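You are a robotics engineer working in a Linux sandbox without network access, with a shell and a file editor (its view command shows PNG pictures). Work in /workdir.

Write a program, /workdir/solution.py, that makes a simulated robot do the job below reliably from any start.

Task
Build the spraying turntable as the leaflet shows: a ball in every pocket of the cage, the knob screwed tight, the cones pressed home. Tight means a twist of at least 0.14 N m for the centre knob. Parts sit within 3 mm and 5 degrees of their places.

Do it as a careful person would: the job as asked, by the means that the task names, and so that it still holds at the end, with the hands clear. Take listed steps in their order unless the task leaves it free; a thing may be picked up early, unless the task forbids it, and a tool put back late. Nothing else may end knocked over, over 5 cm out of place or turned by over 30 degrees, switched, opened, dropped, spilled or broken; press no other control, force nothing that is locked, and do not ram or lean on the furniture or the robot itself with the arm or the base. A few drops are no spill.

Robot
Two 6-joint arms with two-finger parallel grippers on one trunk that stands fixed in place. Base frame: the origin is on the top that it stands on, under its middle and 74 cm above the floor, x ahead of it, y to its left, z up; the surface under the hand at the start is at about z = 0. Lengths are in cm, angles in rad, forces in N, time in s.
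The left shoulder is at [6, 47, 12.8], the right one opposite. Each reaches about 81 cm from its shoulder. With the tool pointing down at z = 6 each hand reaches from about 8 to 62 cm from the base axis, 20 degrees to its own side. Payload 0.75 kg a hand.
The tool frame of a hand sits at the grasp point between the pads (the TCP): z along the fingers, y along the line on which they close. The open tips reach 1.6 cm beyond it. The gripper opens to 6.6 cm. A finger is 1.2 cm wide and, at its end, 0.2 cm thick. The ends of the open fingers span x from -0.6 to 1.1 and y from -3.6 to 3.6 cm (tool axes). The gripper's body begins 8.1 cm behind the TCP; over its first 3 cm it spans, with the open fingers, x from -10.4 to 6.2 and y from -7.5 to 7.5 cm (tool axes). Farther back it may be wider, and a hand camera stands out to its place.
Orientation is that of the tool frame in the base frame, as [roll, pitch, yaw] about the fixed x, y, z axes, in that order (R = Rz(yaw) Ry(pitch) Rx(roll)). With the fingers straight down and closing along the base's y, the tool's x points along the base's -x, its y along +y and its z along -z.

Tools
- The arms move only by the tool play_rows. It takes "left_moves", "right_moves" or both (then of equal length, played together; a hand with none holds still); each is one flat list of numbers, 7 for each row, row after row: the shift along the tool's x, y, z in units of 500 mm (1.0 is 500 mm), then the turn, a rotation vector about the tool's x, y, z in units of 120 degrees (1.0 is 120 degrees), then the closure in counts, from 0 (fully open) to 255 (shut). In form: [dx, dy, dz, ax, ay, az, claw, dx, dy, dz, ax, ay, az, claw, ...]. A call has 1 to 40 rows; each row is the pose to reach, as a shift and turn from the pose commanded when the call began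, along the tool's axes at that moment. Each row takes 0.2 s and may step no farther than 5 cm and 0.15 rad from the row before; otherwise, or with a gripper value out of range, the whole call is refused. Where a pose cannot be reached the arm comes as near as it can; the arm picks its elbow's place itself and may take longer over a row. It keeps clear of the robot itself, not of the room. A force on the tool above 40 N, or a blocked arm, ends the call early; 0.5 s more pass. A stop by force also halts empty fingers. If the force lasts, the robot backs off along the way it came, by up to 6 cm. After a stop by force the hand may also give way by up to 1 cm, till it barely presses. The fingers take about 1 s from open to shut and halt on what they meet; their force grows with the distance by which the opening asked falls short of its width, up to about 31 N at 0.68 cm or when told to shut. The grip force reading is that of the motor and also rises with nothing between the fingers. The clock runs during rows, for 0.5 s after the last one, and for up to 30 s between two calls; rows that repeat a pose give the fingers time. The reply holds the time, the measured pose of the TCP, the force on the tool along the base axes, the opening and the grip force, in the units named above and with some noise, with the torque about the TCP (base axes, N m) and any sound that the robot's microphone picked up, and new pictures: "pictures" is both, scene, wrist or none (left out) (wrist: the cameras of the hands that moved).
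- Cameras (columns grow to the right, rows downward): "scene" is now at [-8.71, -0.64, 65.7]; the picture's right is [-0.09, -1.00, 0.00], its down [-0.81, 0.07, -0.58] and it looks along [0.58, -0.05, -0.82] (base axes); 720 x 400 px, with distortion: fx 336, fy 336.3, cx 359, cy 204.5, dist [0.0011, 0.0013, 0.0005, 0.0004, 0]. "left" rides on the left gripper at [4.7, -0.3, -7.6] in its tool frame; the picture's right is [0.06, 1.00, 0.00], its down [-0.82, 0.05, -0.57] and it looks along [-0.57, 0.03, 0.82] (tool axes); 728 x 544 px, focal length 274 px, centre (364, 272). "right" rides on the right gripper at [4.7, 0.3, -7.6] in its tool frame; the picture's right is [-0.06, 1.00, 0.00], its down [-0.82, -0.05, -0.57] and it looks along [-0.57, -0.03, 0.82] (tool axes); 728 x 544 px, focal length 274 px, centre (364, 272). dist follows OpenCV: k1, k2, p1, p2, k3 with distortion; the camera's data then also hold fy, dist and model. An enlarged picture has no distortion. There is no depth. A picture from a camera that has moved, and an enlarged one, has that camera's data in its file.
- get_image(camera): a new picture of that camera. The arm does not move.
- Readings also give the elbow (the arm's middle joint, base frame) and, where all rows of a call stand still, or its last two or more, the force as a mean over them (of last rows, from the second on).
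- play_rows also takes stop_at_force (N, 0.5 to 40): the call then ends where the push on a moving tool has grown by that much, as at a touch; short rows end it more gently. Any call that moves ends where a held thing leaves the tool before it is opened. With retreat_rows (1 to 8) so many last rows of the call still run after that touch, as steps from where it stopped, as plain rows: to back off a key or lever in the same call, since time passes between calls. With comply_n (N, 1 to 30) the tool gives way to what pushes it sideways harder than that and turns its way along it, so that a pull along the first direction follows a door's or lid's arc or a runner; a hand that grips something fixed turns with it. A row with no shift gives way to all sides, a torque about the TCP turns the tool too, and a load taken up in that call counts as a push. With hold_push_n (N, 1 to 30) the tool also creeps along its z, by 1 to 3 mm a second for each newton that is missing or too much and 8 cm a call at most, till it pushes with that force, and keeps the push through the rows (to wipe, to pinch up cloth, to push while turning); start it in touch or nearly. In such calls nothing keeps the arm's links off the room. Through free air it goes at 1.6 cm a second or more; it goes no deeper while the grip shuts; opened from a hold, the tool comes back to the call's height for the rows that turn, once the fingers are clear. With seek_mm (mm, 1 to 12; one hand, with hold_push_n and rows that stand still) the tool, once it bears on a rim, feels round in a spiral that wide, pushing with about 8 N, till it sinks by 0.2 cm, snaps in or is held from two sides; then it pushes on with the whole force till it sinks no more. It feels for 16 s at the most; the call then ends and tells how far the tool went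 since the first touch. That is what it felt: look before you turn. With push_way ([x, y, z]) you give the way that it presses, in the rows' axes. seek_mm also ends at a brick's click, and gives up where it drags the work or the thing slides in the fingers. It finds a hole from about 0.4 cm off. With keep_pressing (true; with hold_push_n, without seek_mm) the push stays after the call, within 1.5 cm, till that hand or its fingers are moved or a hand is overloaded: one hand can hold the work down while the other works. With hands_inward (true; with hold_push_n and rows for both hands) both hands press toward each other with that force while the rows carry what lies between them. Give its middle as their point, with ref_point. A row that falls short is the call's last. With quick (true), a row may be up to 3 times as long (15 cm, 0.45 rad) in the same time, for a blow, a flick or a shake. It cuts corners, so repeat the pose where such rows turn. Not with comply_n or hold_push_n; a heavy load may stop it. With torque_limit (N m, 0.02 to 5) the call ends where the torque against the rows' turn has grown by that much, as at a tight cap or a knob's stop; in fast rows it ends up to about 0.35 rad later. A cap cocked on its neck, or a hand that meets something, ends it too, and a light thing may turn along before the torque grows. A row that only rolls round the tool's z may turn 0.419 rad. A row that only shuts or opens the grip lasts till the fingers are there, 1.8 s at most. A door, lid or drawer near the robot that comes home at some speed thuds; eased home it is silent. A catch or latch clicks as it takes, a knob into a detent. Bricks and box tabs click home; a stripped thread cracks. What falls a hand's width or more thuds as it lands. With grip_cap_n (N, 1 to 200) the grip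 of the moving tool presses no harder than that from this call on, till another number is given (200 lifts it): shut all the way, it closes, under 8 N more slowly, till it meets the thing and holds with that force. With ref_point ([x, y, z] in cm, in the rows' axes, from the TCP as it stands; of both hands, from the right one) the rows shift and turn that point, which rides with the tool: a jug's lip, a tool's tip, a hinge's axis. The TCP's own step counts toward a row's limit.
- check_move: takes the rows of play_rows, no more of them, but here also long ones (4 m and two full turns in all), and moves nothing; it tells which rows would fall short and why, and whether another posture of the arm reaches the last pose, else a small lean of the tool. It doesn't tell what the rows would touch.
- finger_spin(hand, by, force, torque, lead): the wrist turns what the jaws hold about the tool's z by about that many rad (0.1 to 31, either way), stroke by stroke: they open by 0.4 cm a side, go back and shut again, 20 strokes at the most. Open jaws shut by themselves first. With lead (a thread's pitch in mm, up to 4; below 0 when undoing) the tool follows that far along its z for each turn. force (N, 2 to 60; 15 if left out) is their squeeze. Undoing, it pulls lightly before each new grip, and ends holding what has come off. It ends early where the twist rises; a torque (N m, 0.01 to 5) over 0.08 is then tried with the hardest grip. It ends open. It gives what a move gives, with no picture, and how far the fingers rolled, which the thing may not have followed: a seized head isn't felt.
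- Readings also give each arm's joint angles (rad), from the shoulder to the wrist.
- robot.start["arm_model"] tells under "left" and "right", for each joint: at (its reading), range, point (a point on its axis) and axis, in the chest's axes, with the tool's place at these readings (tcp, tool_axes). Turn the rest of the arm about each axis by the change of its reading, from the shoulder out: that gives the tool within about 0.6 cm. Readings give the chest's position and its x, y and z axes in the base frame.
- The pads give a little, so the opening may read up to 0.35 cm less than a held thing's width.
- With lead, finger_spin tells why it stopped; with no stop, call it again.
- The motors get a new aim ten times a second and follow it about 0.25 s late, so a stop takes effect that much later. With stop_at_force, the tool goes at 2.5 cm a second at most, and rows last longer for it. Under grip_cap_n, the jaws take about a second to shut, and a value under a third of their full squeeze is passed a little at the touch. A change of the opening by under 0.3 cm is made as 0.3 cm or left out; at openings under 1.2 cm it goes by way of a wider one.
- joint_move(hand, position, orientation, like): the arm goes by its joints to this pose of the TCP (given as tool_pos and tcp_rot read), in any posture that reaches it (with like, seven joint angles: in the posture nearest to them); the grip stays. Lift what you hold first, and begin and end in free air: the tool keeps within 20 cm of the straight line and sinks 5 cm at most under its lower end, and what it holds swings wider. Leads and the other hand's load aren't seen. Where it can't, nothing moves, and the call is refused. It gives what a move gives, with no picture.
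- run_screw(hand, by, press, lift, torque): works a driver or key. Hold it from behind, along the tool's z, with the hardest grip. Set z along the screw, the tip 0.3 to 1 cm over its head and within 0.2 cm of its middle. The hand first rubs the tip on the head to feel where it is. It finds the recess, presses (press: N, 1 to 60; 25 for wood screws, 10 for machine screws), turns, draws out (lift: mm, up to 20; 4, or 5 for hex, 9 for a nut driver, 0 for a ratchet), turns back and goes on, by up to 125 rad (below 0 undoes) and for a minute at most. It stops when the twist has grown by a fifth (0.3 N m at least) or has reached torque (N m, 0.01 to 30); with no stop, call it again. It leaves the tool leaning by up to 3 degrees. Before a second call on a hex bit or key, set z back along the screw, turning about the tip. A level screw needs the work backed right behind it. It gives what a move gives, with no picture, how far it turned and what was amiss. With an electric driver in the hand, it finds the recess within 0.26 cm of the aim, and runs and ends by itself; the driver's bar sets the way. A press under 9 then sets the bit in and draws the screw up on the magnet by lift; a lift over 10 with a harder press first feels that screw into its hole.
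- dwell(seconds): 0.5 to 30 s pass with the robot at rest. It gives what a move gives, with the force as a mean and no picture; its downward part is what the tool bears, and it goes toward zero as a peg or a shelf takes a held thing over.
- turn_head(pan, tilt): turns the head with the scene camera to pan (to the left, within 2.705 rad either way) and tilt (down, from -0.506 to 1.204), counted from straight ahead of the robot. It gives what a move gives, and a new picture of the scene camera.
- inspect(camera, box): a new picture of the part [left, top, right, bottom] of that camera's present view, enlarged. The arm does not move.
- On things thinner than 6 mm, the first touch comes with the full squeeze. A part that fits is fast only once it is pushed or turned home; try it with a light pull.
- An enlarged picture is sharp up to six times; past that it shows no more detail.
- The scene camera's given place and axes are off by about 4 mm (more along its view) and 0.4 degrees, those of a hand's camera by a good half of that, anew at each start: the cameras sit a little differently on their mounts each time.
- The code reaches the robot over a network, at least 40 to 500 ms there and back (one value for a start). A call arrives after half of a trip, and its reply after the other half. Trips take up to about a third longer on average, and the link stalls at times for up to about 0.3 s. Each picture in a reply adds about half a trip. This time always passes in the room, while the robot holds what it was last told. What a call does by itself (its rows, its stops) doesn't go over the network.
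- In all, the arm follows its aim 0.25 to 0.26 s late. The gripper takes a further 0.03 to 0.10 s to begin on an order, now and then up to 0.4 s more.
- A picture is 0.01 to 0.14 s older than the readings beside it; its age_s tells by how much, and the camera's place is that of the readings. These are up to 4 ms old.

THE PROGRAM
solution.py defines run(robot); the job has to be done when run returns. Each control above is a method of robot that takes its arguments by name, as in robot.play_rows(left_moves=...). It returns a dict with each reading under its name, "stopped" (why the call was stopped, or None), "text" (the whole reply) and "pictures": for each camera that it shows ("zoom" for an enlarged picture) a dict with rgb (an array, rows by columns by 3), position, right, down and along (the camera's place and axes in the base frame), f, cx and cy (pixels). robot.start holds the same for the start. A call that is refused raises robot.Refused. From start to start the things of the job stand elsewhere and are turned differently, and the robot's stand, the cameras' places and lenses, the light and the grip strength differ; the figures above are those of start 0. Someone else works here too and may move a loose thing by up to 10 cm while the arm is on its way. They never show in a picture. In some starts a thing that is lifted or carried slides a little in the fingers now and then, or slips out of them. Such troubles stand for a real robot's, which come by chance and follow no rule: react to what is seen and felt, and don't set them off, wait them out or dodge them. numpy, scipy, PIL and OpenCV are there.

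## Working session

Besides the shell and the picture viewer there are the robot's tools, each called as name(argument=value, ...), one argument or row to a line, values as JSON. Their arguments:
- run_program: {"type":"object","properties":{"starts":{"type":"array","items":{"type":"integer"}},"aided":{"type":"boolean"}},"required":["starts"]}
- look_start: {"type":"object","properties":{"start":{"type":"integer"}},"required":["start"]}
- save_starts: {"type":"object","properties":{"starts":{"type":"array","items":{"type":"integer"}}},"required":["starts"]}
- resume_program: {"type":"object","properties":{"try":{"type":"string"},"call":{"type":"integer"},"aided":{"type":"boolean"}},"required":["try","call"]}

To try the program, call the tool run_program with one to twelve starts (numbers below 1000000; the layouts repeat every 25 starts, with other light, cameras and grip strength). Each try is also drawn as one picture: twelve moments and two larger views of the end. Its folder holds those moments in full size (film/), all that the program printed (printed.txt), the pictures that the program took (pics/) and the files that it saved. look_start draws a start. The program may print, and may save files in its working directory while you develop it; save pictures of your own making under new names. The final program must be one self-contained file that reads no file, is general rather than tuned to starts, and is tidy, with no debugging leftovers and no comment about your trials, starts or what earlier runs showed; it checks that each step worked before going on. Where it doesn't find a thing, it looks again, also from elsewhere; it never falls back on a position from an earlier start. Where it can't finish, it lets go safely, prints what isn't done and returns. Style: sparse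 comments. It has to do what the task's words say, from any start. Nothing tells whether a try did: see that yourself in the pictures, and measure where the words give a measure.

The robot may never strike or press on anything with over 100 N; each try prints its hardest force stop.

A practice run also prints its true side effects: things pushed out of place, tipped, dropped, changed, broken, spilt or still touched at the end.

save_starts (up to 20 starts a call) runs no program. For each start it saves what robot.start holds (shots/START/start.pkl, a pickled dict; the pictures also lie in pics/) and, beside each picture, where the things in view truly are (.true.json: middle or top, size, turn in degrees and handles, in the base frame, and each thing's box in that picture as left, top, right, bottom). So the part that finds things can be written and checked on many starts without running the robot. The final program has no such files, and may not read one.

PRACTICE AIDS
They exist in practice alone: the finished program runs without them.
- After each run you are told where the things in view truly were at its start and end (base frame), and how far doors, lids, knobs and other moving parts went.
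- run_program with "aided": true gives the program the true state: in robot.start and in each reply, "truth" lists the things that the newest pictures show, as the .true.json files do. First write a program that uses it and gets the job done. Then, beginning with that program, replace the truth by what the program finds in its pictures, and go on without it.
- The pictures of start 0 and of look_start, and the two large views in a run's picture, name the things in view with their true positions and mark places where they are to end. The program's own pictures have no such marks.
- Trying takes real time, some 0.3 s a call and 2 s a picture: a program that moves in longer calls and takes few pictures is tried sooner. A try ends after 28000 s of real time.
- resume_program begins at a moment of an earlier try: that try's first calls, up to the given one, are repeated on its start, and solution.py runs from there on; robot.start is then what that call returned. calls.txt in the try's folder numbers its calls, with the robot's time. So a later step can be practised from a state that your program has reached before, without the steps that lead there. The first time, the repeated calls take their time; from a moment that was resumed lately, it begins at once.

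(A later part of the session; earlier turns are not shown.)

run_program(
  starts=[104,119,54,44,37,38,43,45,46,48,49,50],
  aided=true,
)

```text
start 104: the program ran to its end; ended at 865 s after 555 calls; force stops 0; side effects: none; picture: runs/042_start104/film.png
truly, at the start (base frame, cm): ball cage middle [18.0, 12.3, 1.2], turned -175.0 degrees; turntable platter middle [27.1, -49.4, 1.4], turned -11.0 degrees; steel ball middle [48.4, 20.4, 1.3], turned -73.0 degrees; steel ball middle [33.0, 8.8, 1.3], turned 2.0 degrees; steel ball middle [44.2, 26.6, 1.3], turned -4.0 degrees; steel ball middle [22.7, 0.4, 1.3], turned -91.0 degrees; steel ball middle [44.9, -12.6, 1.3], turned 173.0 degrees; steel ball middle [39.3, 5.4, 2.2], turned 28.0 degrees; steel ball middle [30.3, 24.7, 1.3], turned 90.0 degrees; steel ball middle [50.1, 12.9, 1.3], turned 87.0 degrees; centre knob middle [40.4, -6.8, 0.9], turned 66.0 degrees; paint cone middle [44.0, -26.9, 1.3], turned -177.0 degrees; paint cone middle [41.3, -19.3, 1.3], turned 87.0 degrees; paint cone middle [51.6, -41.4, 1.3], turned -24.0 degrees; paint cone middle [19.9, -29.8, 1.1], turned 32.0 degrees; turntable base middle [27.0, -16.0, 3.8], turned -90.0 degrees
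truly, at the end (base frame, cm): turntable platter middle [27.0, -16.0, 5.3], turned 25.0 degrees; steel ball middle [26.4, -22.3, 2.7], turned -93.0 degrees; centre knob middle [27.0, -16.0, 7.6], turned -103.0 degrees; paint cone middle [24.7, -22.4, 7.6], turned -20.0 degrees; paint cone middle [33.4, -18.3, 7.6], turned -56.0 degrees; paint cone middle [20.7, -13.6, 7.6], turned -161.0 degrees; paint cone middle [29.3, -9.6, 7.6], turned 150.0 degrees; copper knob middle [39.0, 47.3, 2.2], turned 90.0 degrees; copper knob middle [39.0, 51.8, 2.2], turned 90.0 degrees; copper knob middle [39.0, 42.8, 2.2], turned 90.0 degrees; copper knob middle [39.0, 38.3, 2.2], turned 90.0 degrees; knob block middle [39.0, 45.0, 0.8], turned -90.0 degrees; chest frame middle [28.6, 69.0, 5.8], turned -90.0 degrees; white mini drawer middle [25.2, 53.2, 2.2], turned -88.0 degrees; black mini drawer middle [25.1, 41.6, 2.2], turned -95.0 degrees; cone block middle [43.0, -41.0, 0.8], turned -90.0 degrees
The turntable is built.

start 119: the program ran to its end; ended at 850 s after 513 calls; force stops 0; side effects: none; picture: runs/042_start119/film.png
truly, at the start (base frame, cm): ball cage middle [22.7, 22.2, 1.2], turned -167.0 degrees; turntable platter middle [20.1, -28.1, 1.4], turned 169.0 degrees; steel ball middle [62.1, 28.3, 1.3], turned 36.0 degrees; steel ball middle [41.4, 23.6, 2.5], turned -39.0 degrees; steel ball middle [52.9, 37.5, 1.3], turned -30.0 degrees; steel ball middle [38.2, 43.6, 1.3], turned -126.0 degrees; steel ball middle [47.4, 37.3, 1.3], turned -67.0 degrees; steel ball middle [46.2, 20.9, 2.2], turned 99.0 degrees; steel ball middle [40.3, -17.1, 1.3], turned 45.0 degrees; steel ball middle [48.1, -7.8, 1.3], turned 33.0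 degrees; centre knob middle [47.3, 5.8, 0.9], turned 144.0 degrees; paint cone middle [64.6, -35.2, 1.3], turned -133.0 degrees; paint cone middle [39.7, -29.9, 1.3], turned -91.0 degrees; paint cone middle [43.5, -41.2, 1.3], turned 137.0 degrees; paint cone middle [54.6, -31.1, 1.1], turned -179.0 degrees; turntable base middle [32.0, -1.0, 3.8], turned -90.0 degrees
truly, at the end (base frame, cm): ball cage middle [32.0, -1.0, 2.6], turned 116.0 degrees; turntable platter middle [32.0, -1.0, 5.3], turned 100.0 degrees; centre knob middle [32.0, -1.0, 7.6], turned -39.0 degrees; paint cone middle [28.1, -6.6, 7.6], turned 114.0 degrees; paint cone middle [26.4, 2.8, 7.6], turned 147.0 degrees; paint cone middle [37.6, -4.9, 7.6], turned -34.0 degrees; paint cone middle [35.9, 4.6, 7.6], turned -117.0 degrees; copper knob middle [44.0, 53.3, 2.2], turned 90.0 degrees; copper knob middle [44.0, 57.8, 2.2], turned 90.0 degrees; black mini drawer middle [30.1, 56.6, 2.2], turned -95.0 degrees; copper knob middle [44.0, 62.3, 2.2], turned 90.0 degrees; knob block middle [44.0, 60.0, 0.8], turned -90.0 degrees; copper knob middle [44.0, 66.8, 2.2], turned 90.0 degrees; white mini drawer middle [30.2, 68.2, 2.2], turned -88.0 degrees; cone block middle [48.0, -26.0, 0.8], turned -90.0 degrees; chest frame middle [33.6, 84.0, 5.8], turned -90.0 degrees
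The turntable is built.

start 54: the program ran to its end; ended at 847 s after 547 calls; force stops 1, the hardest at 49 N; side effects: none; picture: runs/042_start54/film.png
truly, at the start (base frame, cm): ball cage middle [18.0, 12.3, 1.2], turned -175.0 degrees; turntable platter middle [27.1, -49.4, 1.4], turned -11.0 degrees; steel ball middle [48.4, 20.4, 1.3], turned -73.0 degrees; steel ball middle [33.0, 8.8, 1.3], turned 2.0 degrees; steel ball middle [44.2, 26.6, 1.3], turned -4.0 degrees; steel ball middle [22.7, 0.4, 1.3], turned -91.0 degrees; steel ball middle [44.9, -12.7, 1.3], turned 173.0 degrees; steel ball middle [39.3, 5.4, 2.2], turned 28.0 degrees; steel ball middle [30.3, 24.6, 1.3], turned 90.0 degrees; steel ball middle [50.1, 12.9, 1.3], turned 87.0 degrees; centre knob middle [40.4, -6.8, 0.9], turned 66.0 degrees; paint cone middle [44.0, -26.9, 1.3], turned -177.0 degrees; paint cone middle [41.3, -19.3, 1.3], turned 87.0 degrees; paint cone middle [51.6, -41.4, 1.3], turned -24.0 degrees; paint cone middle [19.8, -29.8, 1.1], turned 32.0 degrees; ball board middle [41.5, 7.8, 0.6], turned -88.0 degrees
truly, at the end (base frame, cm): turntable platter middle [27.0, -16.0, 5.3], turned 31.0 degrees; steel ball middle [28.8, -22.0, 2.7], turned -148.0 degrees; centre knob middle [27.0, -16.0, 7.6], turned -105.0 degrees; paint cone middle [25.4, -22.6, 7.6], turned -15.0 degrees; paint cone middle [28.6, -9.4, 7.6], turned -33.0 degrees; paint cone middle [20.4, -14.4, 7.6], turned -143.0 degrees; paint cone middle [33.6, -17.6, 7.6], turned -56.0 degrees; copper knob middle [39.0, 51.8, 2.2], turned 90.0 degrees; copper knob middle [39.0, 47.3, 2.2], turned 90.0 degrees; copper knob middle [39.0, 42.8, 2.2], turned 90.0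 degrees; knob block middle [39.0, 45.0, 0.8], turned -90.0 degrees; copper knob middle [39.0, 38.3, 2.2], turned 90.0 degrees; chest frame middle [28.7, 69.0, 5.8], turned -90.0 degrees; white mini drawer middle [25.2, 53.2, 2.2], turned -88.0 degrees; black mini drawer middle [25.2, 41.6, 2.2], turned -95.0 degrees; cone block middle [43.0, -41.0, 0.8], turned -90.0 degrees
Setback: the right arm stopped in row 4 (right hand): the force on the tool passed its limit at 49 N (the readings are from after the stop); the commanded pose is now the measured one
The turntable is built.

start 44: the program ran to its end; ended at 902 s after 572 calls; force stops 0; side effects: none; picture: runs/042_start44/film.png
truly, at the start (base frame, cm): ball cage middle [22.7, 22.2, 1.2], turned -167.0 degrees; turntable platter middle [20.1, -28.1, 1.4], turned 169.0 degrees; steel ball middle [62.2, 28.3, 1.3], turned 36.0 degrees; steel ball middle [41.4, 23.5, 2.5], turned -39.0 degrees; steel ball middle [52.9, 37.5, 1.3], turned -30.0 degrees; steel ball middle [38.2, 43.6, 1.3], turned -126.0 degrees; steel ball middle [47.4, 37.3, 1.3], turned -67.0 degrees; steel ball middle [46.3, 20.9, 2.2], turned 99.0 degrees; steel ball middle [40.3, -17.1, 1.3], turned 45.0 degrees; steel ball middle [48.1, -7.8, 1.3], turned 33.0 degrees; centre knob middle [47.3, 5.8, 0.9], turned 144.0 degrees; paint cone middle [64.6, -35.2, 1.3], turned -133.0 degrees; paint cone middle [39.7, -29.9, 1.3], turned -91.0 degrees; paint cone middle [43.4, -41.3, 1.3], turned 137.0 degrees; paint cone middle [54.5, -31.1, 1.1], turned -179.0 degrees; ball board middle [43.6, 22.8, 0.6], turned -81.0 degrees
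truly, at the end (base frame, cm): ball cage middle [32.0, -1.0, 2.6], turned 120.0 degrees; turntable platter middle [32.0, -1.0, 5.3], turned 103.0 degrees; centre knob middle [32.0, -1.0, 7.6], turned -34.0 degrees; paint cone middle [28.3, -6.8, 7.6], turned 113.0 degrees; paint cone middle [26.2, 2.6, 7.6], turned 147.0 degrees; paint cone middle [37.7, -4.6, 7.6], turned -34.0 degrees; paint cone middle [35.6, 4.7, 7.6], turned 145.0 degrees; copper knob middle [44.0, 53.3, 2.2], turned 90.0 degrees; black mini drawer middle [30.2, 56.6, 2.2], turned -95.0 degrees; copper knob middle [44.0, 57.8, 2.2], turned 90.0 degrees; copper knob middle [44.0, 62.3, 2.2], turned 90.0 degrees; knob block middle [44.0, 60.0, 0.8], turned -90.0 degrees; copper knob middle [44.0, 66.8, 2.2], turned 90.0 degrees; white mini drawer middle [30.2, 68.2, 2.2], turned -88.0 degrees; cone block middle [48.0, -26.0, 0.8], turned -90.0 degrees; chest frame middle [33.7, 84.0, 5.8], turned -90.0 degrees
Setback: the right hand does not see a disc where the head did
Setback: no hand can get at the ball
Setback: no hand can get at the ball
The turntable is built.

start 37: the program ran to its end; ended at 828 s after 547 calls; force stops 0; side effects: none; picture: runs/042_start37/film.png
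truly, at the start (base frame, cm): ball cage middle [18.4, 21.7, 1.2], turned -11.0 degrees; turntable platter middle [25.0, -37.5, 1.4], turned 103.0 degrees; steel ball middle [40.2, 25.3, 2.2], turned 116.0 degrees; steel ball middle [54.7, 39.1, 1.3], turned 115.0 degrees; steel ball middle [44.5, 8.5, 1.3], turned -116.0 degrees; steel ball middle [27.2, 37.1, 1.3], turned -139.0 degrees; steel ball middle [31.4, 22.5, 1.3], turned 170.0 degrees; steel ball middle [38.8, 16.5, 2.5], turned 112.0 degrees; steel ball middle [54.4, 33.4, 1.3], turned -76.0 degrees; steel ball middle [42.7, 36.2, 1.3], turned 128.0 degrees; centre knob middle [43.2, 1.6, 0.9], turned 39.0 degrees; paint cone middle [42.7, -12.5, 1.3], turned 56.0 degrees; paint cone middle [44.2, -6.2, 1.3], turned -110.0 degrees; paint cone middle [61.5, -29.2, 1.1], turned 10.0 degrees; paint cone middle [32.8, -16.0, 1.1], turned 152.0 degrees; cone block middle [43.0, -26.0, 0.8], turned -90.0 degrees
truly, at the end (base frame, cm): ball cage middle [27.0, -0.9, 2.6], turned -76.0 degrees; turntable platter middle [27.0, -0.9, 5.3], turned -153.0 degrees; centre knob middle [27.0, -0.9, 7.6], turned -167.0 degrees; paint cone middle [33.4, -3.0, 7.6], turned -48.0 degrees; paint cone middle [29.1, 5.6, 7.6], turned 162.0 degrees; paint cone middle [20.5, 1.2, 7.6], turned 7.0 degrees; paint cone middle [24.9, -7.3, 7.6], turned 115.0 degrees; copper knob middle [39.0, 52.3, 2.2], turned 89.0 degrees; copper knob middle [39.1, 56.8, 2.2], turned 89.0 degrees; copper knob middle [39.1, 61.1, 2.2], turned 90.0 degrees; black mini drawer middle [25.0, 56.9, 2.2], turned -92.0 degrees; knob block middle [39.1, 58.9, 0.8], turned -91.0 degrees; copper knob middle [39.2, 65.6, 2.2], turned 89.0 degrees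; white mini drawer middle [25.2, 68.2, 2.2], turned -88.0 degrees; cone block middle [43.0, -26.0, 0.8], turned -90.0 degrees; ball board middle [42.4, 23.1, 0.6], turned -90.0 degrees
Setback: the left arm stopped in row 3 (left hand): the held thing left the tool; the commanded pose is now the measured one
The turntable is built.

start 38: the program ran to its end; ended at 1027 s after 517 calls; force stops 0; side effects: none; picture: runs/042_start38/film.png
truly, at the start (base frame, cm): ball cage middle [22.1, 25.0, 1.2], turned 177.0 degrees; turntable platter middle [23.9, -30.7, 1.4], turned -170.0 degrees; steel ball middle [45.0, 15.3, 2.5], turned -166.0 degrees; steel ball middle [44.6, 42.0, 1.3], turned -43.0 degrees; steel ball middle [37.6, 27.8, 1.3], turned -102.0 degrees; steel ball middle [46.0, 36.8, 1.3], turned 138.0 degrees; steel ball middle [61.3, 25.9, 1.3], turned 32.0 degrees; steel ball middle [36.5, 35.4, 1.3], turned 47.0 degrees; steel ball middle [53.9, 38.2, 1.3], turned 116.0 degrees; steel ball middle [44.9, -10.8, 1.3], turned -173.0 degrees; centre knob middle [48.9, -1.8, 0.9], turned -71.0 degrees; paint cone middle [41.0, -21.4, 1.3], turned 107.0 degrees; paint cone middle [61.3, -29.6, 1.3], turned 80.0 degrees; paint cone middle [40.0, -34.0, 1.3], turned 160.0 degrees; paint cone middle [56.1, -37.1, 1.1], turned 151.0 degrees; turntable base middle [32.0, -1.0, 3.8], turned -90.0 degrees
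truly, at the end (base frame, cm): ball cage middle [32.0, -1.0, 2.6], turned -121.0 degrees; turntable platter middle [32.0, -1.0, 5.3], turned 136.0 degrees; steel ball middle [35.2, 4.6, 2.7], turned -169.0 degrees; steel ball middle [33.7, -7.2, 2.7], turned -76.0 degrees; steel ball middle [28.7, -6.6, 2.7], turned 72.0 degrees; steel ball middle [38.1, 0.6, 2.7], turned 117.0 degrees; steel ball middle [37.6, -4.4, 2.7], turned -147.0 degrees; centre knob middle [32.0, -1.0, 7.6], turned 123.0 degrees; paint cone middle [25.2, -1.2, 7.6], turned -16.0 degrees; paint cone middle [31.9, 5.8, 7.6], turned -180.0 degrees; paint cone middle [32.1, -7.8, 7.6], turned -13.0 degrees; paint cone middle [38.8, -0.9, 7.6], turned -42.0 degrees; copper knob middle [44.0, 53.3, 2.2], turned 90.0 degrees; copper knob middle [44.0, 57.8, 2.2], turned 90.0 degrees; black mini drawer middle [30.2, 56.6, 2.2], turned -95.0 degrees; copper knob middle [44.0, 62.3, 2.2], turned 90.0 degrees
The turntable is built.

start 43: the program ran to its end; ended at 862 s after 509 calls; force stops 0; side effects: none; picture: runs/042_start43/film.png
truly, at the start (base frame, cm): ball cage middle [24.0, 9.5, 1.2], turned -92.0 degrees; turntable platter middle [28.3, -48.9, 1.4], turned -35.0 degrees; steel ball middle [32.8, 23.8, 1.3], turned -166.0 degrees; steel ball middle [55.7, 26.8, 1.3], turned 129.0 degrees; steel ball middle [63.1, 21.8, 1.3], turned 98.0 degrees; steel ball middle [48.0, 5.4, 2.5], turned 7.0 degrees; steel ball middle [59.9, 15.1, 1.3], turned -53.0 degrees; steel ball middle [37.7, 21.5, 1.3], turned 85.0 degrees; steel ball middle [51.8, 20.8, 2.5], turned 138.0 degrees; steel ball middle [37.3, 3.3, 1.3], turned 121.0 degrees; centre knob middle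 [51.2, -50.4, 0.9], turned 117.0 degrees; paint cone middle [48.9, -2.1, 1.3], turned -148.0 degrees; paint cone middle [62.2, -47.7, 1.3], turned 125.0 degrees; paint cone middle [42.0, -30.2, 1.3], turned -172.0 degrees; paint cone middle [45.9, -55.5, 1.1], turned 0.0 degrees; turntable base middle [32.0, -11.0, 3.8], turned -90.0 degrees
truly, at the end (base frame, cm): ball cage middle [32.0, -11.0, 2.6], turned -73.0 degrees; turntable platter middle [32.0, -11.0, 5.3], turned -27.0 degrees; steel ball middle [33.9, -17.1, 2.7], turned -172.0 degrees; centre knob middle [32.0, -11.0, 7.6], turned -40.0 degrees; paint cone middle [38.4, -8.8, 7.6], turned -28.0 degrees; paint cone middle [25.6, -13.1, 7.6], turned 17.0 degrees; paint cone middle [29.9, -4.5, 7.6], turned 139.0 degrees; paint cone middle [34.2, -17.4, 7.6], turned -32.0 degrees; copper knob middle [44.0, 52.3, 2.2], turned 90.0 degrees; copper knob middle [44.0, 47.8, 2.2], turned 90.0 degrees; black mini drawer middle [30.2, 46.6, 2.2], turned -95.0 degrees; copper knob middle [44.0, 56.8, 2.2], turned 90.0 degrees; copper knob middle [44.0, 43.3, 2.2], turned 90.0 degrees; white mini drawer middle [30.2, 58.2, 2.2], turned -88.0 degrees; knob block middle [44.0, 50.0, 0.8], turned -90.0 degrees; chest frame middle [33.7, 74.0, 5.8], turned -90.0 degrees
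The turntable is built.

start 45: the program ran to its end; ended at 828 s after 486 calls; force stops 0; side effects: none; picture: runs/042_start45/film.png
truly, at the start (base frame, cm): ball cage middle [20.2, 29.0, 1.2], turned -135.0 degrees; turntable platter middle [18.6, -26.3, 1.4], turned -66.0 degrees; steel ball middle [52.6, 40.1, 1.3], turned 133.0 degrees; steel ball middle [35.3, 19.7, 1.3], turned -61.0 degrees; steel ball middle [55.2, 24.1, 1.3], turned -18.0 degrees; steel ball middle [46.7, 20.2, 2.5], turned -178.0 degrees; steel ball middle [48.8, 15.2, 2.5], turned -146.0 degrees; steel ball middle [60.4, 35.3, 1.3], turned 77.0 degrees; steel ball middle [49.8, -5.1, 1.3], turned 0.0 degrees; steel ball middle [41.0, 37.5, 1.3], turned -33.0 degrees; centre knob middle [45.7, -12.2, 0.9], turned 132.0 degrees; paint cone middle [38.8, -27.3, 1.3], turned 173.0 degrees; paint cone middle [40.8, -20.1, 1.3], turned -102.0 degrees; paint cone middle [52.8, -40.4, 1.3], turned 45.0 degrees; turntable base middle [32.0, -1.0, 3.8], turned -90.0 degrees; ball board middle [46.9, 20.1, 0.6], turned -92.0 degrees
truly, at the end (base frame, cm): ball cage middle [32.0, -1.0, 2.6], turned -75.0 degrees; turntable platter middle [32.0, -1.0, 5.3], turned -137.0 degrees; steel ball middle [26.4, 2.3, 2.7], turned -62.0 degrees; steel ball middle [33.7, -7.3, 2.7], turned -105.0 degrees; steel ball middle [35.3, 4.5, 2.7], turned 167.0 degrees; steel ball middle [28.8, -6.5, 2.7], turned 112.0 degrees; steel ball middle [38.1, 0.7, 2.7], turned 61.0 degrees; steel ball middle [37.5, -4.1, 2.7], turned -5.0 degrees; steel ball middle [25.8, -2.6, 2.7], turned -49.0 degrees; centre knob middle [32.0, -1.0, 7.6], turned -94.0 degrees; paint cone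 middle [31.7, -7.8, 7.6], turned 5.0 degrees; paint cone middle [25.2, -0.7, 7.6], turned 136.0 degrees; paint cone middle [38.8, -1.2, 7.6], turned -45.0 degrees; paint cone middle [32.2, 5.8, 7.6], turned 148.0 degrees; copper knob middle [44.0, 53.3, 2.2], turned 90.0 degrees; copper knob middle [44.0, 57.8, 2.2], turned 90.0 degrees
The turntable is built.

start 46: the program ran to its end; ended at 779 s after 516 calls; force stops 0; side effects: none; picture: runs/042_start46/film.png
truly, at the start (base frame, cm): ball cage middle [18.7, 7.7, 1.2], turned -154.0 degrees; turntable platter middle [33.5, -52.7, 1.4], turned 177.0 degrees; steel ball middle [49.1, -12.2, 1.3], turned 96.0 degrees; steel ball middle [31.4, -8.0, 1.3], turned -101.0 degrees; steel ball middle [40.7, -4.7, 1.3], turned 101.0 degrees; steel ball middle [57.0, 7.2, 1.3], turned 45.0 degrees; steel ball middle [40.0, 20.0, 1.3], turned 99.0 degrees; steel ball middle [37.7, 14.4, 1.3], turned -173.0 degrees; steel ball middle [44.7, -16.3, 1.3], turned -179.0 degrees; steel ball middle [46.2, 8.3, 2.5], turned -25.0 degrees; centre knob middle [15.3, -33.9, 0.9], turned 172.0 degrees; paint cone middle [47.8, -21.5, 1.3], turned -30.0 degrees; paint cone middle [47.7, -28.5, 1.3], turned -164.0 degrees; paint cone middle [38.5, -68.4, 1.3], turned 52.0 degrees; paint cone middle [58.1, -57.1, 1.1], turned 102.0 degrees; turntable base middle [32.0, -21.0, 3.8], turned -90.0 degrees
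truly, at the end (base frame, cm): turntable platter middle [32.0, -21.0, 5.3], turned 175.0 degrees; steel ball middle [30.3, -27.1, 2.7], turned 27.0 degrees; centre knob middle [32.0, -21.0, 7.6], turned -74.0 degrees; paint cone middle [27.6, -15.8, 7.6], turned 142.0 degrees; paint cone middle [26.8, -25.3, 7.6], turned 140.0 degrees; paint cone middle [37.1, -16.6, 7.6], turned -35.0 degrees; paint cone middle [36.3, -26.2, 7.6], turned -4.0 degrees; chest frame middle [33.7, 64.0, 5.8], turned -90.0 degrees; copper knob middle [44.0, 46.8, 2.2], turned 90.0 degrees; white mini drawer middle [30.2, 48.2, 2.2], turned -88.0 degrees; copper knob middle [44.0, 42.3, 2.2], turned 90.0 degrees; copper knob middle [44.0, 37.8, 2.2], turned 90.0 degrees; black mini drawer middle [30.2, 36.6, 2.2], turned -95.0 degrees; knob block middle [44.0, 40.0, 0.8], turned -90.0 degrees; copper knob middle [44.0, 33.3, 2.2], turned 90.0 degrees; cone block middle [48.0, -46.0, 0.8], turned -90.0 degrees
Setback: the right arm out of reach
The turntable is built.

start 48: the program ran to its end; ended at 837 s after 530 calls; force stops 0; side effects: none; picture: runs/042_start48/film.png
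truly, at the start (base frame, cm): ball cage middle [14.4, 25.1, 1.2], turned 23.0 degrees; turntable platter middle [24.3, -34.1, 1.4], turned 75.0 degrees; steel ball middle [35.9, 13.6, 1.3], turned -109.0 degrees; steel ball middle [55.5, 35.7, 1.3], turned -86.0 degrees; steel ball middle [46.9, 8.5, 1.3], turned -119.0 degrees; steel ball middle [31.4, 30.9, 1.3], turned 7.0 degrees; steel ball middle [38.8, 42.9, 1.3], turned 81.0 degrees; steel ball middle [45.1, 31.2, 2.5], turned 132.0 degrees; steel ball middle [61.8, 24.2, 1.3], turned 13.0 degrees; steel ball middle [44.7, -6.7, 1.3], turned 108.0 degrees; centre knob middle [42.2, -46.7, 0.9], turned 172.0 degrees; paint cone middle [63.6, -35.9, 1.3], turned 93.0 degrees; paint cone middle [49.1, 1.0, 1.3], turned -33.0 degrees; paint cone middle [57.5, -27.6, 1.3], turned 85.0 degrees; paint cone middle [46.4, -40.7, 1.1], turned 148.0 degrees; cone block middle [48.0, -26.0, 0.8], turned -90.0 degrees
truly, at the end (base frame, cm): ball cage middle [32.0, -1.0, 2.6], turned 106.0 degrees; turntable platter middle [32.0, -1.0, 5.3], turned -178.0 degrees; centre knob middle [32.0, -1.0, 7.6], turned 24.0 degrees; paint cone middle [27.4, -6.0, 7.6], turned -170.0 degrees; paint cone middle [36.6, 4.0, 7.6], turned 24.0 degrees; paint cone middle [27.1, 3.6, 7.6], turned -120.0 degrees; paint cone middle [37.0, -5.6, 7.6], turned -32.0 degrees; copper knob middle [44.0, 53.3, 2.2], turned 90.0 degrees; black mini drawer middle [30.2, 56.6, 2.2], turned -95.0 degrees; copper knob middle [44.0, 57.8, 2.2], turned 90.0 degrees; copper knob middle [44.0, 62.3, 2.2], turned 90.0 degrees; knob block middle [44.0, 60.0, 0.8], turned -90.0 degrees; copper knob middle [44.0, 66.8, 2.2], turned 90.0 degrees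; white mini drawer middle [30.2, 68.2, 2.2], turned -88.0 degrees; cone block middle [48.0, -26.0, 0.8], turned -90.0 degrees; chest frame middle [33.7, 84.0, 5.8], turned -90.0 degrees
The turntable is built.

start 49: the program ran to its end; ended at 951 s after 558 calls; force stops 0; side effects: none; picture: runs/042_start49/film.png
truly, at the start (base frame, cm): ball cage middle [21.8, 25.4, 1.2], turned 13.0 degrees; turntable platter middle [25.3, -35.1, 1.4], turned -95.0 degrees; steel ball middle [48.6, 4.7, 1.3], turned -163.0 degrees; steel ball middle [56.3, 25.3, 1.3], turned 6.0 degrees; steel ball middle [46.4, 28.0, 2.5], turned -113.0 degrees; steel ball middle [62.8, 27.4, 1.3], turned 34.0 degrees; steel ball middle [51.1, 21.0, 2.5], turned -52.0 degrees; steel ball middle [30.6, 39.9, 1.3], turned 79.0 degrees; steel ball middle [49.0, 14.2, 2.5], turned -132.0 degrees; steel ball middle [61.7, 34.4, 1.3], turned -153.0 degrees; centre knob middle [49.6, -2.0, 0.9], turned 4.0 degrees; paint cone middle [48.1, -11.1, 1.3], turned 30.0 degrees; paint cone middle [41.9, -24.2, 3.3], turned -73.0 degrees; paint cone middle [17.4, -6.7, 1.3], turned 9.0 degrees; turntable base middle [32.0, -1.0, 3.8], turned -90.0 degrees; cone block middle [42.6, -26.6, 0.8], turned -73.0 degrees
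truly, at the end (base frame, cm): ball cage middle [32.0, -1.1, 2.6], turned 75.0 degrees; turntable platter middle [32.0, -1.0, 5.3], turned 4.0 degrees; centre knob middle [32.0, -1.0, 7.6], turned -142.0 degrees; paint cone middle [36.5, 4.1, 7.6], turned -174.0 degrees; paint cone middle [27.5, -6.1, 7.6], turned -68.0 degrees; paint cone middle [26.9, 3.5, 7.6], turned -90.0 degrees; paint cone middle [37.1, -5.5, 7.6], turned -20.0 degrees; copper knob middle [44.0, 53.3, 2.2], turned 90.0 degrees; black mini drawer middle [30.2, 56.6, 2.2], turned -95.0 degrees; copper knob middle [44.0, 57.8, 2.2], turned 90.0 degrees; copper knob middle [44.0, 62.3, 2.2], turned 90.0 degrees; knob block middle [44.0, 60.0, 0.8], turned -90.0 degrees; copper knob middle [44.0, 66.8, 2.2], turned 90.0 degrees; white mini drawer middle [30.2, 68.2, 2.2], turned -88.0 degrees; cone block middle [42.6, -26.8, 0.8], turned -73.0 degrees; chest frame middle [33.7, 84.0, 5.8], turned -90.0 degrees
The turntable is built.

start 50: the program ran to its end; ended at 746 s after 486 calls; force stops 0; side effects: none; picture: runs/042_start50/film.png
truly, at the start (base frame, cm): ball cage middle [22.1, 23.1, 1.2], turned 130.0 degrees; turntable platter middle [25.8, -29.8, 1.4], turned 83.0 degrees; steel ball middle [40.2, 4.9, 1.3], turned 44.0 degrees; steel ball middle [41.1, 21.3, 2.5], turned 71.0 degrees; steel ball middle [44.5, -4.5, 1.3], turned -66.0 degrees; steel ball middle [45.7, 5.4, 1.3], turned 63.0 degrees; steel ball middle [50.5, 25.4, 1.3], turned -48.0 degrees; steel ball middle [38.9, 33.7, 1.3], turned -18.0 degrees; steel ball middle [45.3, -10.1, 1.3], turned 172.0 degrees; steel ball middle [39.2, 15.8, 2.5], turned 9.0 degrees; centre knob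 middle [40.9, -15.4, 0.9], turned -12.0 degrees; paint cone middle [54.1, -30.3, 1.3], turned -144.0 degrees; paint cone middle [29.6, -45.7, 1.3], turned 162.0 degrees; paint cone middle [40.5, -9.7, 1.3], turned -180.0 degrees; paint cone middle [54.5, -39.3, 1.1], turned 110.0 degrees; turntable base middle [27.0, -6.0, 3.8], turned -90.0 degrees
truly, at the end (base frame, cm): ball cage middle [27.0, -6.0, 2.6], turned -166.0 degrees; turntable platter middle [27.0, -6.0, 5.3], turned 150.0 degrees; steel ball middle [21.4, -2.7, 2.7], turned 71.0 degrees; steel ball middle [32.5, -9.2, 2.7], turned -95.0 degrees; steel ball middle [33.3, -4.5, 2.7], turned -71.0 degrees; steel ball middle [20.8, -7.6, 2.7], turned -16.0 degrees; steel ball middle [28.6, -12.1, 2.7], turned 157.0 degrees; centre knob middle [27.0, -6.0, 7.6], turned 178.0 degrees; paint cone middle [25.3, 0.6, 7.6], turned 162.0 degrees; paint cone middle [28.8, -12.5, 7.6], turned -28.0 degrees; paint cone middle [20.4, -7.8, 7.6], turned -108.0 degrees; paint cone middle [33.6, -4.2, 7.6], turned -9.0 degrees; copper knob middle [39.0, 48.3, 2.2], turned 90.0 degrees; copper knob middle [39.0, 52.8, 2.2], turned 90.0 degrees; copper knob middle [39.0, 57.3, 2.2], turned 90.0 degrees; knob block middle [39.0, 55.0, 0.8], turned -90.0 degrees
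The turntable is built.
```

```bash
cd /workdir; python3 dev/sumr.py 042 | cut -c1-220; for s in 54 44 37 46; do echo "--- $s"; grep -B7 -E "SETBACK" runs/042_start$s/log.txt | grep -vE "pocket|disc |survey|arrive" | sed -e 's/  */ /g' | cut -c1-170; done
```

```text
== 042_start104 555 end real 1297.47
   52 aim [0. 0.76 0.27 0.37] hand [ 0.48 0.19 0.11 -0.02 0.03 0.05] stack [-0.05 0.01 0.08 0.02 -0. 0. ] grip [ 0.22 -0.1 0.37 0.19 -0.16 0.14]
   115 aim [0.49 0.86 0.91] hand [ 0.41 0.06 0.13 -0.01 0.02 -0.21] stack [ 0.03 -0.04 -0.06 0.03 0.04 -0.06] grip [-1.03 -0.24 2.59 -0. -0. -0. ]
   144 carry 20.47 0 [-0.4 -0.55 -0.73]
   157 carry 13.01 0 [ 0.19 -0.44 -0.88]
   478 cone seen 0.98 [-0.88 -0.41 0.8 ] [-0.78 0.5 -0.38] [-0.87 0.5 0. ] [0.55 0.26 0.16 0.13 0.12 0.19 0.25 0.6 0.55 0.23 0.98 0.98 0.14]
   478 route right [23.29 2.9 6.67] 26.70 [ 1.5 0.99 0.74 -0.78 1.83 1.99]
   509 plan cone 12.84 right [ 49.4 -39.62 1.3 ] lean 0.90 False
   aims 17 running 0.07 0.09 0.08 0.09 0.05 0.02 | twist 0.04 0.08 0.15 0.10 0.14 0.24 0.16 0.14 0.22 0.18 0.25 0.32 | snaps 18 15 18 18
   last seats [('0.98', -0.4), ('0.83', -0.87), ('0.96', -0.41), ('0.97', -0.16), ('1.00', -0.23)]
== 042_start119 513 end real 1266.53
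   156 carry 10.49 1 [ 0. 0. -1.]
   182 carry 9.82 0 [ 0.24 0.07 -0.97]
   472 cone seen 1.00 [-1.75 -0.84 -0.12] [ 0.5 -0.87 0. ] [ 0.5 -0.87 0. ] [1. 0.18 1. 1. 0.16 0.2 0.56 0.55]
   aims 17 running 0.02 0.05 0.01 0.03 0.05 0.06 | twist 0.08 0.14 0.13 0.20 0.20 0.21 0.20 0.20 0.18 0.36 | snaps 18 15 15 18
   last seats [('0.94', -0.0), ('1.00', 0.02), ('1.00', -0.11), ('1.00', -1.03), ('1.00', -0.7)]
== 042_start37 547 end real 1242.52
   95 carry 8.92 2 [-0. -0. -1.]
   123 carry 9.02 2 [-0. -0. -1.]
   158 ball seen 0.50161284 0.27 [ 0.14 -1.19 0. ]
   162 SETBACK the left arm stopped in row 3 (left hand): the held thing left the tool; the commanded pose is now the measured one 
   189 plan ball 30.06 left [36.41 66.63 1.25] lean 0.50 False
   199 grip 2.35 [0.24 0.48 0.89]
   253 knob seen 0.46 [ 0.46 -0.48 0.02] [0. 0. 1.] [0. 0. 1.] [0.46 0.46 0.31 0.21 0.26 0.37 0.33 0.39 0.22 0.24 0.25 0.26 0.29 0.43]
   408 plan cone 8.05 right [ 41.75 -14.82 1.3 ] lean 1.27 False
   491 plan cone 24.23 right [ 59.66 -29.86 2.15] lean 1.90 [ 18.2 -14. 1.3]
   498 route right [ 16.97 -14. 3.67] 29.24 [1.12 0.24 1.97 0.32 1.06 0.92]
   aims 17 running 0.01 0.04 0.04 0.05 0.05 0.07 | twist 0.13 0.12 0.15 0.20 0.22 0.22 0.24 0.30 | snaps 15 12 18 15
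   last seats [('0.97', -0.67), ('1.00', -0.69), ('1.00', -1.96), ('1.00', -0.28), ('1.00', -0.09)]
== 042_start38 517 end real 1493.44
   96 carry 11.10 6 [-0. -0. -1.]
   110 carry 10.10 0 [-0. -0. -1.]
   113 aim [0.49 0.7 0.98] hand [-0.32 -0.12 0.68 -0.26 0.1 -0. ] stack [-0.02 0.02 -0. 0.01 0.07 0.02] grip [-2.68 -0.03 0.37 -0. -0. -0. ]
   136 carry 14.22 0 [-0. 0. -1.]
   168 carry 13.98 1 [-0. -0. -1.]
   184 carry 14.00 0 [ 0.24 -0.07 -0.97]
   aims 17 running 0.05 -0.01 0.01 0.10 0.00 0.02 | twist 0.14 0.16 0.17 0.18 0.18 0.18 0.22 0.23 0.21 0.26 0.32 | snaps 18 18 18 15
   last seats [('0.99', -0.33), ('1.00', -0.45), ('1.00', 0.06), ('1.00', -0.71), ('1.00', -1.58)]
== 042_start43 509 end real 1256.85
   79 carry 13.54 2 [ 0. 0. -1.]
   147 ball down [ 0.8 0.57 -4.03]
   171 carry 16.83 1 [-0.16 -0.66 -0.73]
   177 ball down [ 0.08 1.02 -3. ]
   aims 17 running 0.04 0.04 0.05 0.05 -0.00 0.07 | twist 0.10 0.17 0.22 0.24 0.16 0.24 0.35 | snaps 15 21 15 15
   last seats [('0.97', -0.39), ('1.00', 0.04), ('1.00', -1.04), ('1.00', -1.04), ('0.96', 0.04)]
== 042_start44 572 end real 1360.58
   29 SETBACK the right hand does not see a disc where the head did 
   107 carry 11.81 0 [-0. 0. -1.]
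   194 ball down [-0.86 0.96 -2.6 ]
   215 ball seen 0.612266 0.62 [ 0.82 0.1 -2.3 ]
   215 SETBACK no hand can get at the ball 
   234 ball seen 0.6074775 0.56 [ 0.76 0.16 -2.3 ]
   234 SETBACK no hand can get at the ball 
   516 cone seen 0.49 [1.88 0.38 0.89] [ 0.03 0.92 -0.38] [0. 1. 0.] [0.29 0.16 0.1 0.16 0.23 0.29 0.12 0.15 0.19 0.23 0.19 0.08 0.13 0.21 0.26 0.14 0.13 0.21 0.13 0.19 0.22 0.49 0.15 0.13 0.13 0.2 0.21 0.14 0.22 0.26 0.
   520 cone seen 0.99 [ 0.12 -0.18 -1.02] [0.01 1. 0. ] [ 0.03 0.92 -0.38] [0.59 0.15 0.21 0.21 0.99 0.99 0.91 0.14 0.18 0.59 0.17]
   aims 17 running 0.01 0.07 0.04 0.03 0.03 0.05 | twist 0.14 0.13 0.18 0.14 0.14 0.14 0.20 0.24 0.26 | snaps 12 15 15 15
   last seats [('0.94', 0.13), ('1.00', 0.01), ('1.00', -0.13), ('1.00', -1.06), ('1.00', -0.83)]
== 042_start45 486 end real 1246.90
   113 aim [0.5 0.71 0.95] hand [-0.06 -0.56 -0.19 -0.04 0.21 -0. ] stack [-0. -0.03 -0.1 0.03 0.05 0.04] grip [-2.59 0.02 -0.06 0. -0. 0. ]
   142 aim [0.54 0.3 0.97] hand [-0.29 -0.44 0.18 0.08 0.17 -0.16] stack [-0. -0.04 -0.03 -0.03 -0.02 -0.25] grip [-2.52 0.07 -0.13 -0. 0. -0. ]
   aims 17 running 0.10 0.02 -0.01 -0.02 0.04 0.02 | twist 0.12 0.21 0.23 0.22 0.24 0.25 | snaps 18 18 15 18
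   last seats [('0.93', 0.01), ('1.00', -0.46), ('1.00', 0.11), ('1.00', -0.44), ('0.98', -1.03)]
== 042_start46 516 end real 1188.76
   115 carry 22.29 2 [ 0.34 -0.59 -0.73]
   128 carry 8.61 1 [-0. -0. -1.]
   131 aim [0.48 0.75 0.89] hand [-0.79 -0.4 -0.25 -0. -0.1 -0.02] stack [ 0.05 0.23 -0.21 -0.11 0.01 -0.2 ] grip [-0.69 0.01 2.98 -0. -0. -0. ]
   228 aim [0. 0.78 0.5 0.72] hand [ 0.23 0.51 -0.39 -0.09 -0.17 0.07] stack [ 0.08 0.15 -0.01 0. -0.01 -0.12] grip [ 0.54 0.03 3.1 0.15 -0.05 0.31]
   248 SETBACK the right arm out of reach 
   aims 17 running 0.00 0.01 0.01 0.07 0.05 -0.03 | twist 0.03 0.14 0.13 0.15 0.23 0.17 0.21 0.16 0.23 0.33 | snaps 12 18 15 15
   last seats [('0.99', -0.18), ('1.00', -0.03), ('1.00', -1.28), ('1.00', -0.96), ('1.00', 0.14)]
== 042_start48 530 end real 1253.97
   139 ball down [-0.66 -0.72 2.74]
   154 ball down [-0.14 -1.02 -4.76]
   164 carry 8.03 0 [-0.21 -0.14 -0.97]
   473 plan cone 14.76 right [ 64.22 -38.33 1.3 ] lean 1.57 [24.2 14. 1.3]
   490 cone seen 1.00 [ 0.1 1.03 -0.07] [-1. 0. 0.] [-1. 0. 0.] [1. 0.19 1. 0.19 0.3 0.57 0.25]
   aims 17 running 0.02 0.02 0.04 0.04 0.06 0.07 | twist 0.13 0.19 0.17 0.26 0.26 | snaps 12 18 18 12
   last seats [('0.91', -0.36), ('1.00', -0.45), ('1.00', -0.95), ('1.00', 0.43), ('1.00', -0.24)]
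== 042_start49 558 end real 1408.38
   112 carry 8.30 0 [-0. -0. -1.]
   131 ball down [-0.21 1.35 -3.34]
   144 ball down [-0.29 2.75 -1.19]
   179 ball down [ 0.34 1.24 -3.52]
   421 cone seen 0.99 [ 0.53 -0.87 -0.02] [0.86 0.52 0. ] [0.87 0.5 0. ] [0.99 0.17 0.99 0.99 0.15 0.12 0.56 0.59]
   509 plan cone 15.89 right [ 65.56 -26.91 1.3 ] lean 1.10 False
   523 aim [0.9 0.84 0.61 0.86 0.3 0. 0.59 0.73 0.96 1. ] hand [ 0.02 -0.2 -2.57 -0.13 -0.08 -0.2 ] stack [ 0.26 0.21 0.5 -0.07 -0.02 0.01] grip [-0.6 -0.23 -0.29 0.13 0.67 -0.24]
   aims 18 running 0.02 0.07 -0.00 0.03 -0.05 0.05 | twist 0.08 0.13 0.16 0.20 0.11 0.18 0.20 0.26 0.24 | snaps 15 15 12 15
   last seats [('0.97', -0.13), ('1.00', -0.83), ('1.00', -0.86), ('1.00', -0.1), ('1.00', -0.06)]
== 042_start50 486 end real 1100.28
   52 aim [0. 0.64 0.46 0.68] hand [ 0.04 -0.33 0.58 0.06 0.14 0.03] stack [-0.06 -0.01 0.11 0.01 -0. 0. ] grip [-0. 0.22 3.55 0.1 0.59 -0.02]
   81 carry 10.82 0 [ 0. 0. -1.]
   121 carry 10.17 0 [-0. -0. -1.]
   364 plan cone 8.33 right [ 55.35 -41.13 2.16] lean 1.10 False
   397 cone seen 1.00 [ 3.61 -0.14 -0.83] [-1. -0. 0.] [ 0.92 -0.06 -0.38] [0.29 0.41 0.26 0.18 0.17 0.1 0.15 0.16 1. 0.26 0.25 0.22 0.14 0.21]
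   440 plan cone 12.29 right [ 56.22 -28.29 1.3 ] lean 0.90 False
   aims 17 running -0.01 -0.07 -0.03 0.02 -0.03 0.01 | twist 0.09 0.24 0.27 | snaps 15 12 12 12
   last seats [('0.97', -0.66), ('1.00', -0.67), ('0.98', 0.36), ('0.96', 0.86), ('1.00', -0.03)]
== 042_start54 547 end real 1308.42
   41 route right [16.99 12.02 8.11] 972.14 [ 1.48 0.94 0.57 -0.25 1.51 -2.07]
   75 carry 18.49 0 [-0. -0.68 -0.73]
   83 SETBACK the right arm stopped in row 4 (right hand): the force on the tool passed its limit at 49 N (the readings are from after the stop); the com
   119 carry 8.67 2 [-0. 0. -1.]
   124 ball down [-0.21 -1.8 -2.97]
   161 carry 34.72 1 [-0.48 -0.48 -0.73]
   168 ball down [ 0.91 0.1 -3.34]
   176 carry 10.69 1 [ 0. -0.48 -0.88]
   184 plan ball 8.84 left [44.36 26.74 1.25] lean 0.00 False
   190 carry 15.40 1 [ 0.48 -0.48 -0.73]
   411 cone seen 1.00 [ 0.57 -0.37 -0.95] [0.05 1. 0. ] [ 0.33 0.86 -0.38] [0.19 0.27 0.17 0.19 1. 1. 0.15 0.18 0.56 0.2 ]
   469 cone seen 1.00 [-0.44 -0.8 -0.06] [-0.86 0.5 0. ] [-0.87 0.5 0. ] [1. 0.17 1. 1. 0.7 0.42 0.42 0.2 ]
   501 plan cone 12.21 right [ 49.43 -40.24 1.3 ] lean 0.90 False
   509 grip 2.43 [1.67 0.54 2.18]
   aims 18 running 0.03 0.05 0.09 0.09 -0.02 0.08 | twist 0.01 0.18 0.11 0.14 0.26 0.33 | snaps 18 12 15 15
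   last seats [('0.98', 0.11), ('1.00', -0.37), ('1.00', -1.5), ('1.00', -0.49), ('1.00', -0.03)]
--- 54
75 route right [ 28.87 -21.47 5.11] 13.38 [ 1.06 0.52 1.62 -0.37 1.67 -0.47]
77 watch 0.49 [ 0.09 0.04 0. 0. 0. -0.06]
78 aim [0.12 0.51 0.91] hand [-0.62 -0.66 -0.25 -0.02 -0.04 0.15] stack [ 0.03 0.03 -0.12 -0.05 0.04 0.04] grip [-0.6 0.15 0.45 -0. 0. -0. ]
80 settle [ 0.14 2.14 -6.06] [ 1.37 8.03 2.64 3.33 -22.11 39.78]
81 settle [ 0.14 2.13 -5.95] [ 1.68 8.97 1.6 2.69 -20.21 42.13]
82 settle [ 0.03 1.92 -5.73] [ 1.89 9.87 0.76 2.14 -17.34 45.27]
83 SETBACK the right arm stopped in row 4 (right hand): the force on the tool passed its limit at 49 N (the readings are from after the stop); the commanded pose is now t
--- 44
25 calibrate left 0.95 0.00 [ 0.64 -0.46 -0.39 -0.09 -0.03 0.08] [0.93 1.05 1.02]
25 learn left [5.75 4.9 1.17 0.23 3.4 0.71 1.85] [ 0.86 4.51 0.62 18.13 -52.14 32.12] [ 0. 0.13 -0.14]
25 route left [36. 50. 32.] 0.00 [-0.11 -0.16 1.44 -0.02 1.91 -0.14]
26 route right [36.79 -7.02 12.66] 0.00 [0.71 0.45 1.37 0.57 1.26 0.02]
29 calibrate right 0.11 0.08 [ 4.52 2.58 -5.67 1.72 2.47 0.72] [1. 1.03 0.97]
--
206 ===== ball clock 311.90 real 414.92
213 plan ball 1.60 right [29.2 4.01 3.55] lean 0.00 False
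213 route right [29.32 4.22 10.1 ] 0.00 [1.14 0.81 0.72 0.09 1.59 0.13]
215 ball seen 0.612266 0.62 [ 0.82 0.1 -2.3 ]
215 relay 352.85 352.68
215 SETBACK no hand can get at the ball 
--
225 ===== ball clock 332.90 real 447.34
232 plan ball 1.60 right [29.2 4.01 3.55] lean 0.00 False
232 route right [29.32 4.22 10.1 ] 0.00 [1.14 0.81 0.72 0.09 1.59 0.13]
234 ball seen 0.6074775 0.56 [ 0.76 0.16 -2.3 ]
234 relay 352.85 352.68
234 SETBACK no hand can get at the ball 
--- 37
154 ball down [-0.11 -0.56 0.08]
156 ===== ball clock 231.60 real 320.92
156 plan ball 1.17 left [27.75 37.16 1.25] lean 0.00 False
156 route left [27.81 37.4 7.8 ] 0.38 [ 0.39 -0.29 2.4 0.06 1.02 1.76]
158 ball seen 0.50161284 0.27 [ 0.14 -1.19 0. ]
161 grip 2.11 [ 0.26 -0.03 0.86]
162 SETBACK the left arm stopped in row 3 (left hand): the held thing left the tool; the commanded pose is now the measured one 
--- 46
245 ===== the knob screwed tight clock 372.40 real 480.09
245 plan knob 0.79 right [ 15.17 -34.27 0. ] lean 0.00 False
245 route right [ 15.17 -34.27 7.5 ] 0.00 [ 0.87 -0.52 2.59 0.06 1.13 0.35]
247 hole 0.96 0.9929671
247 knob seen 0.93 [ 0.01 -0.08 0.03] [0. 0. 1.] [0. 0. 1.] [0.93 0.93 0.38 0.35 0.27 0.22 0.35 0.29 0.37 0.41 0.38 0.27 0.3 0.35]
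248 SETBACK the right arm out of reach 
```

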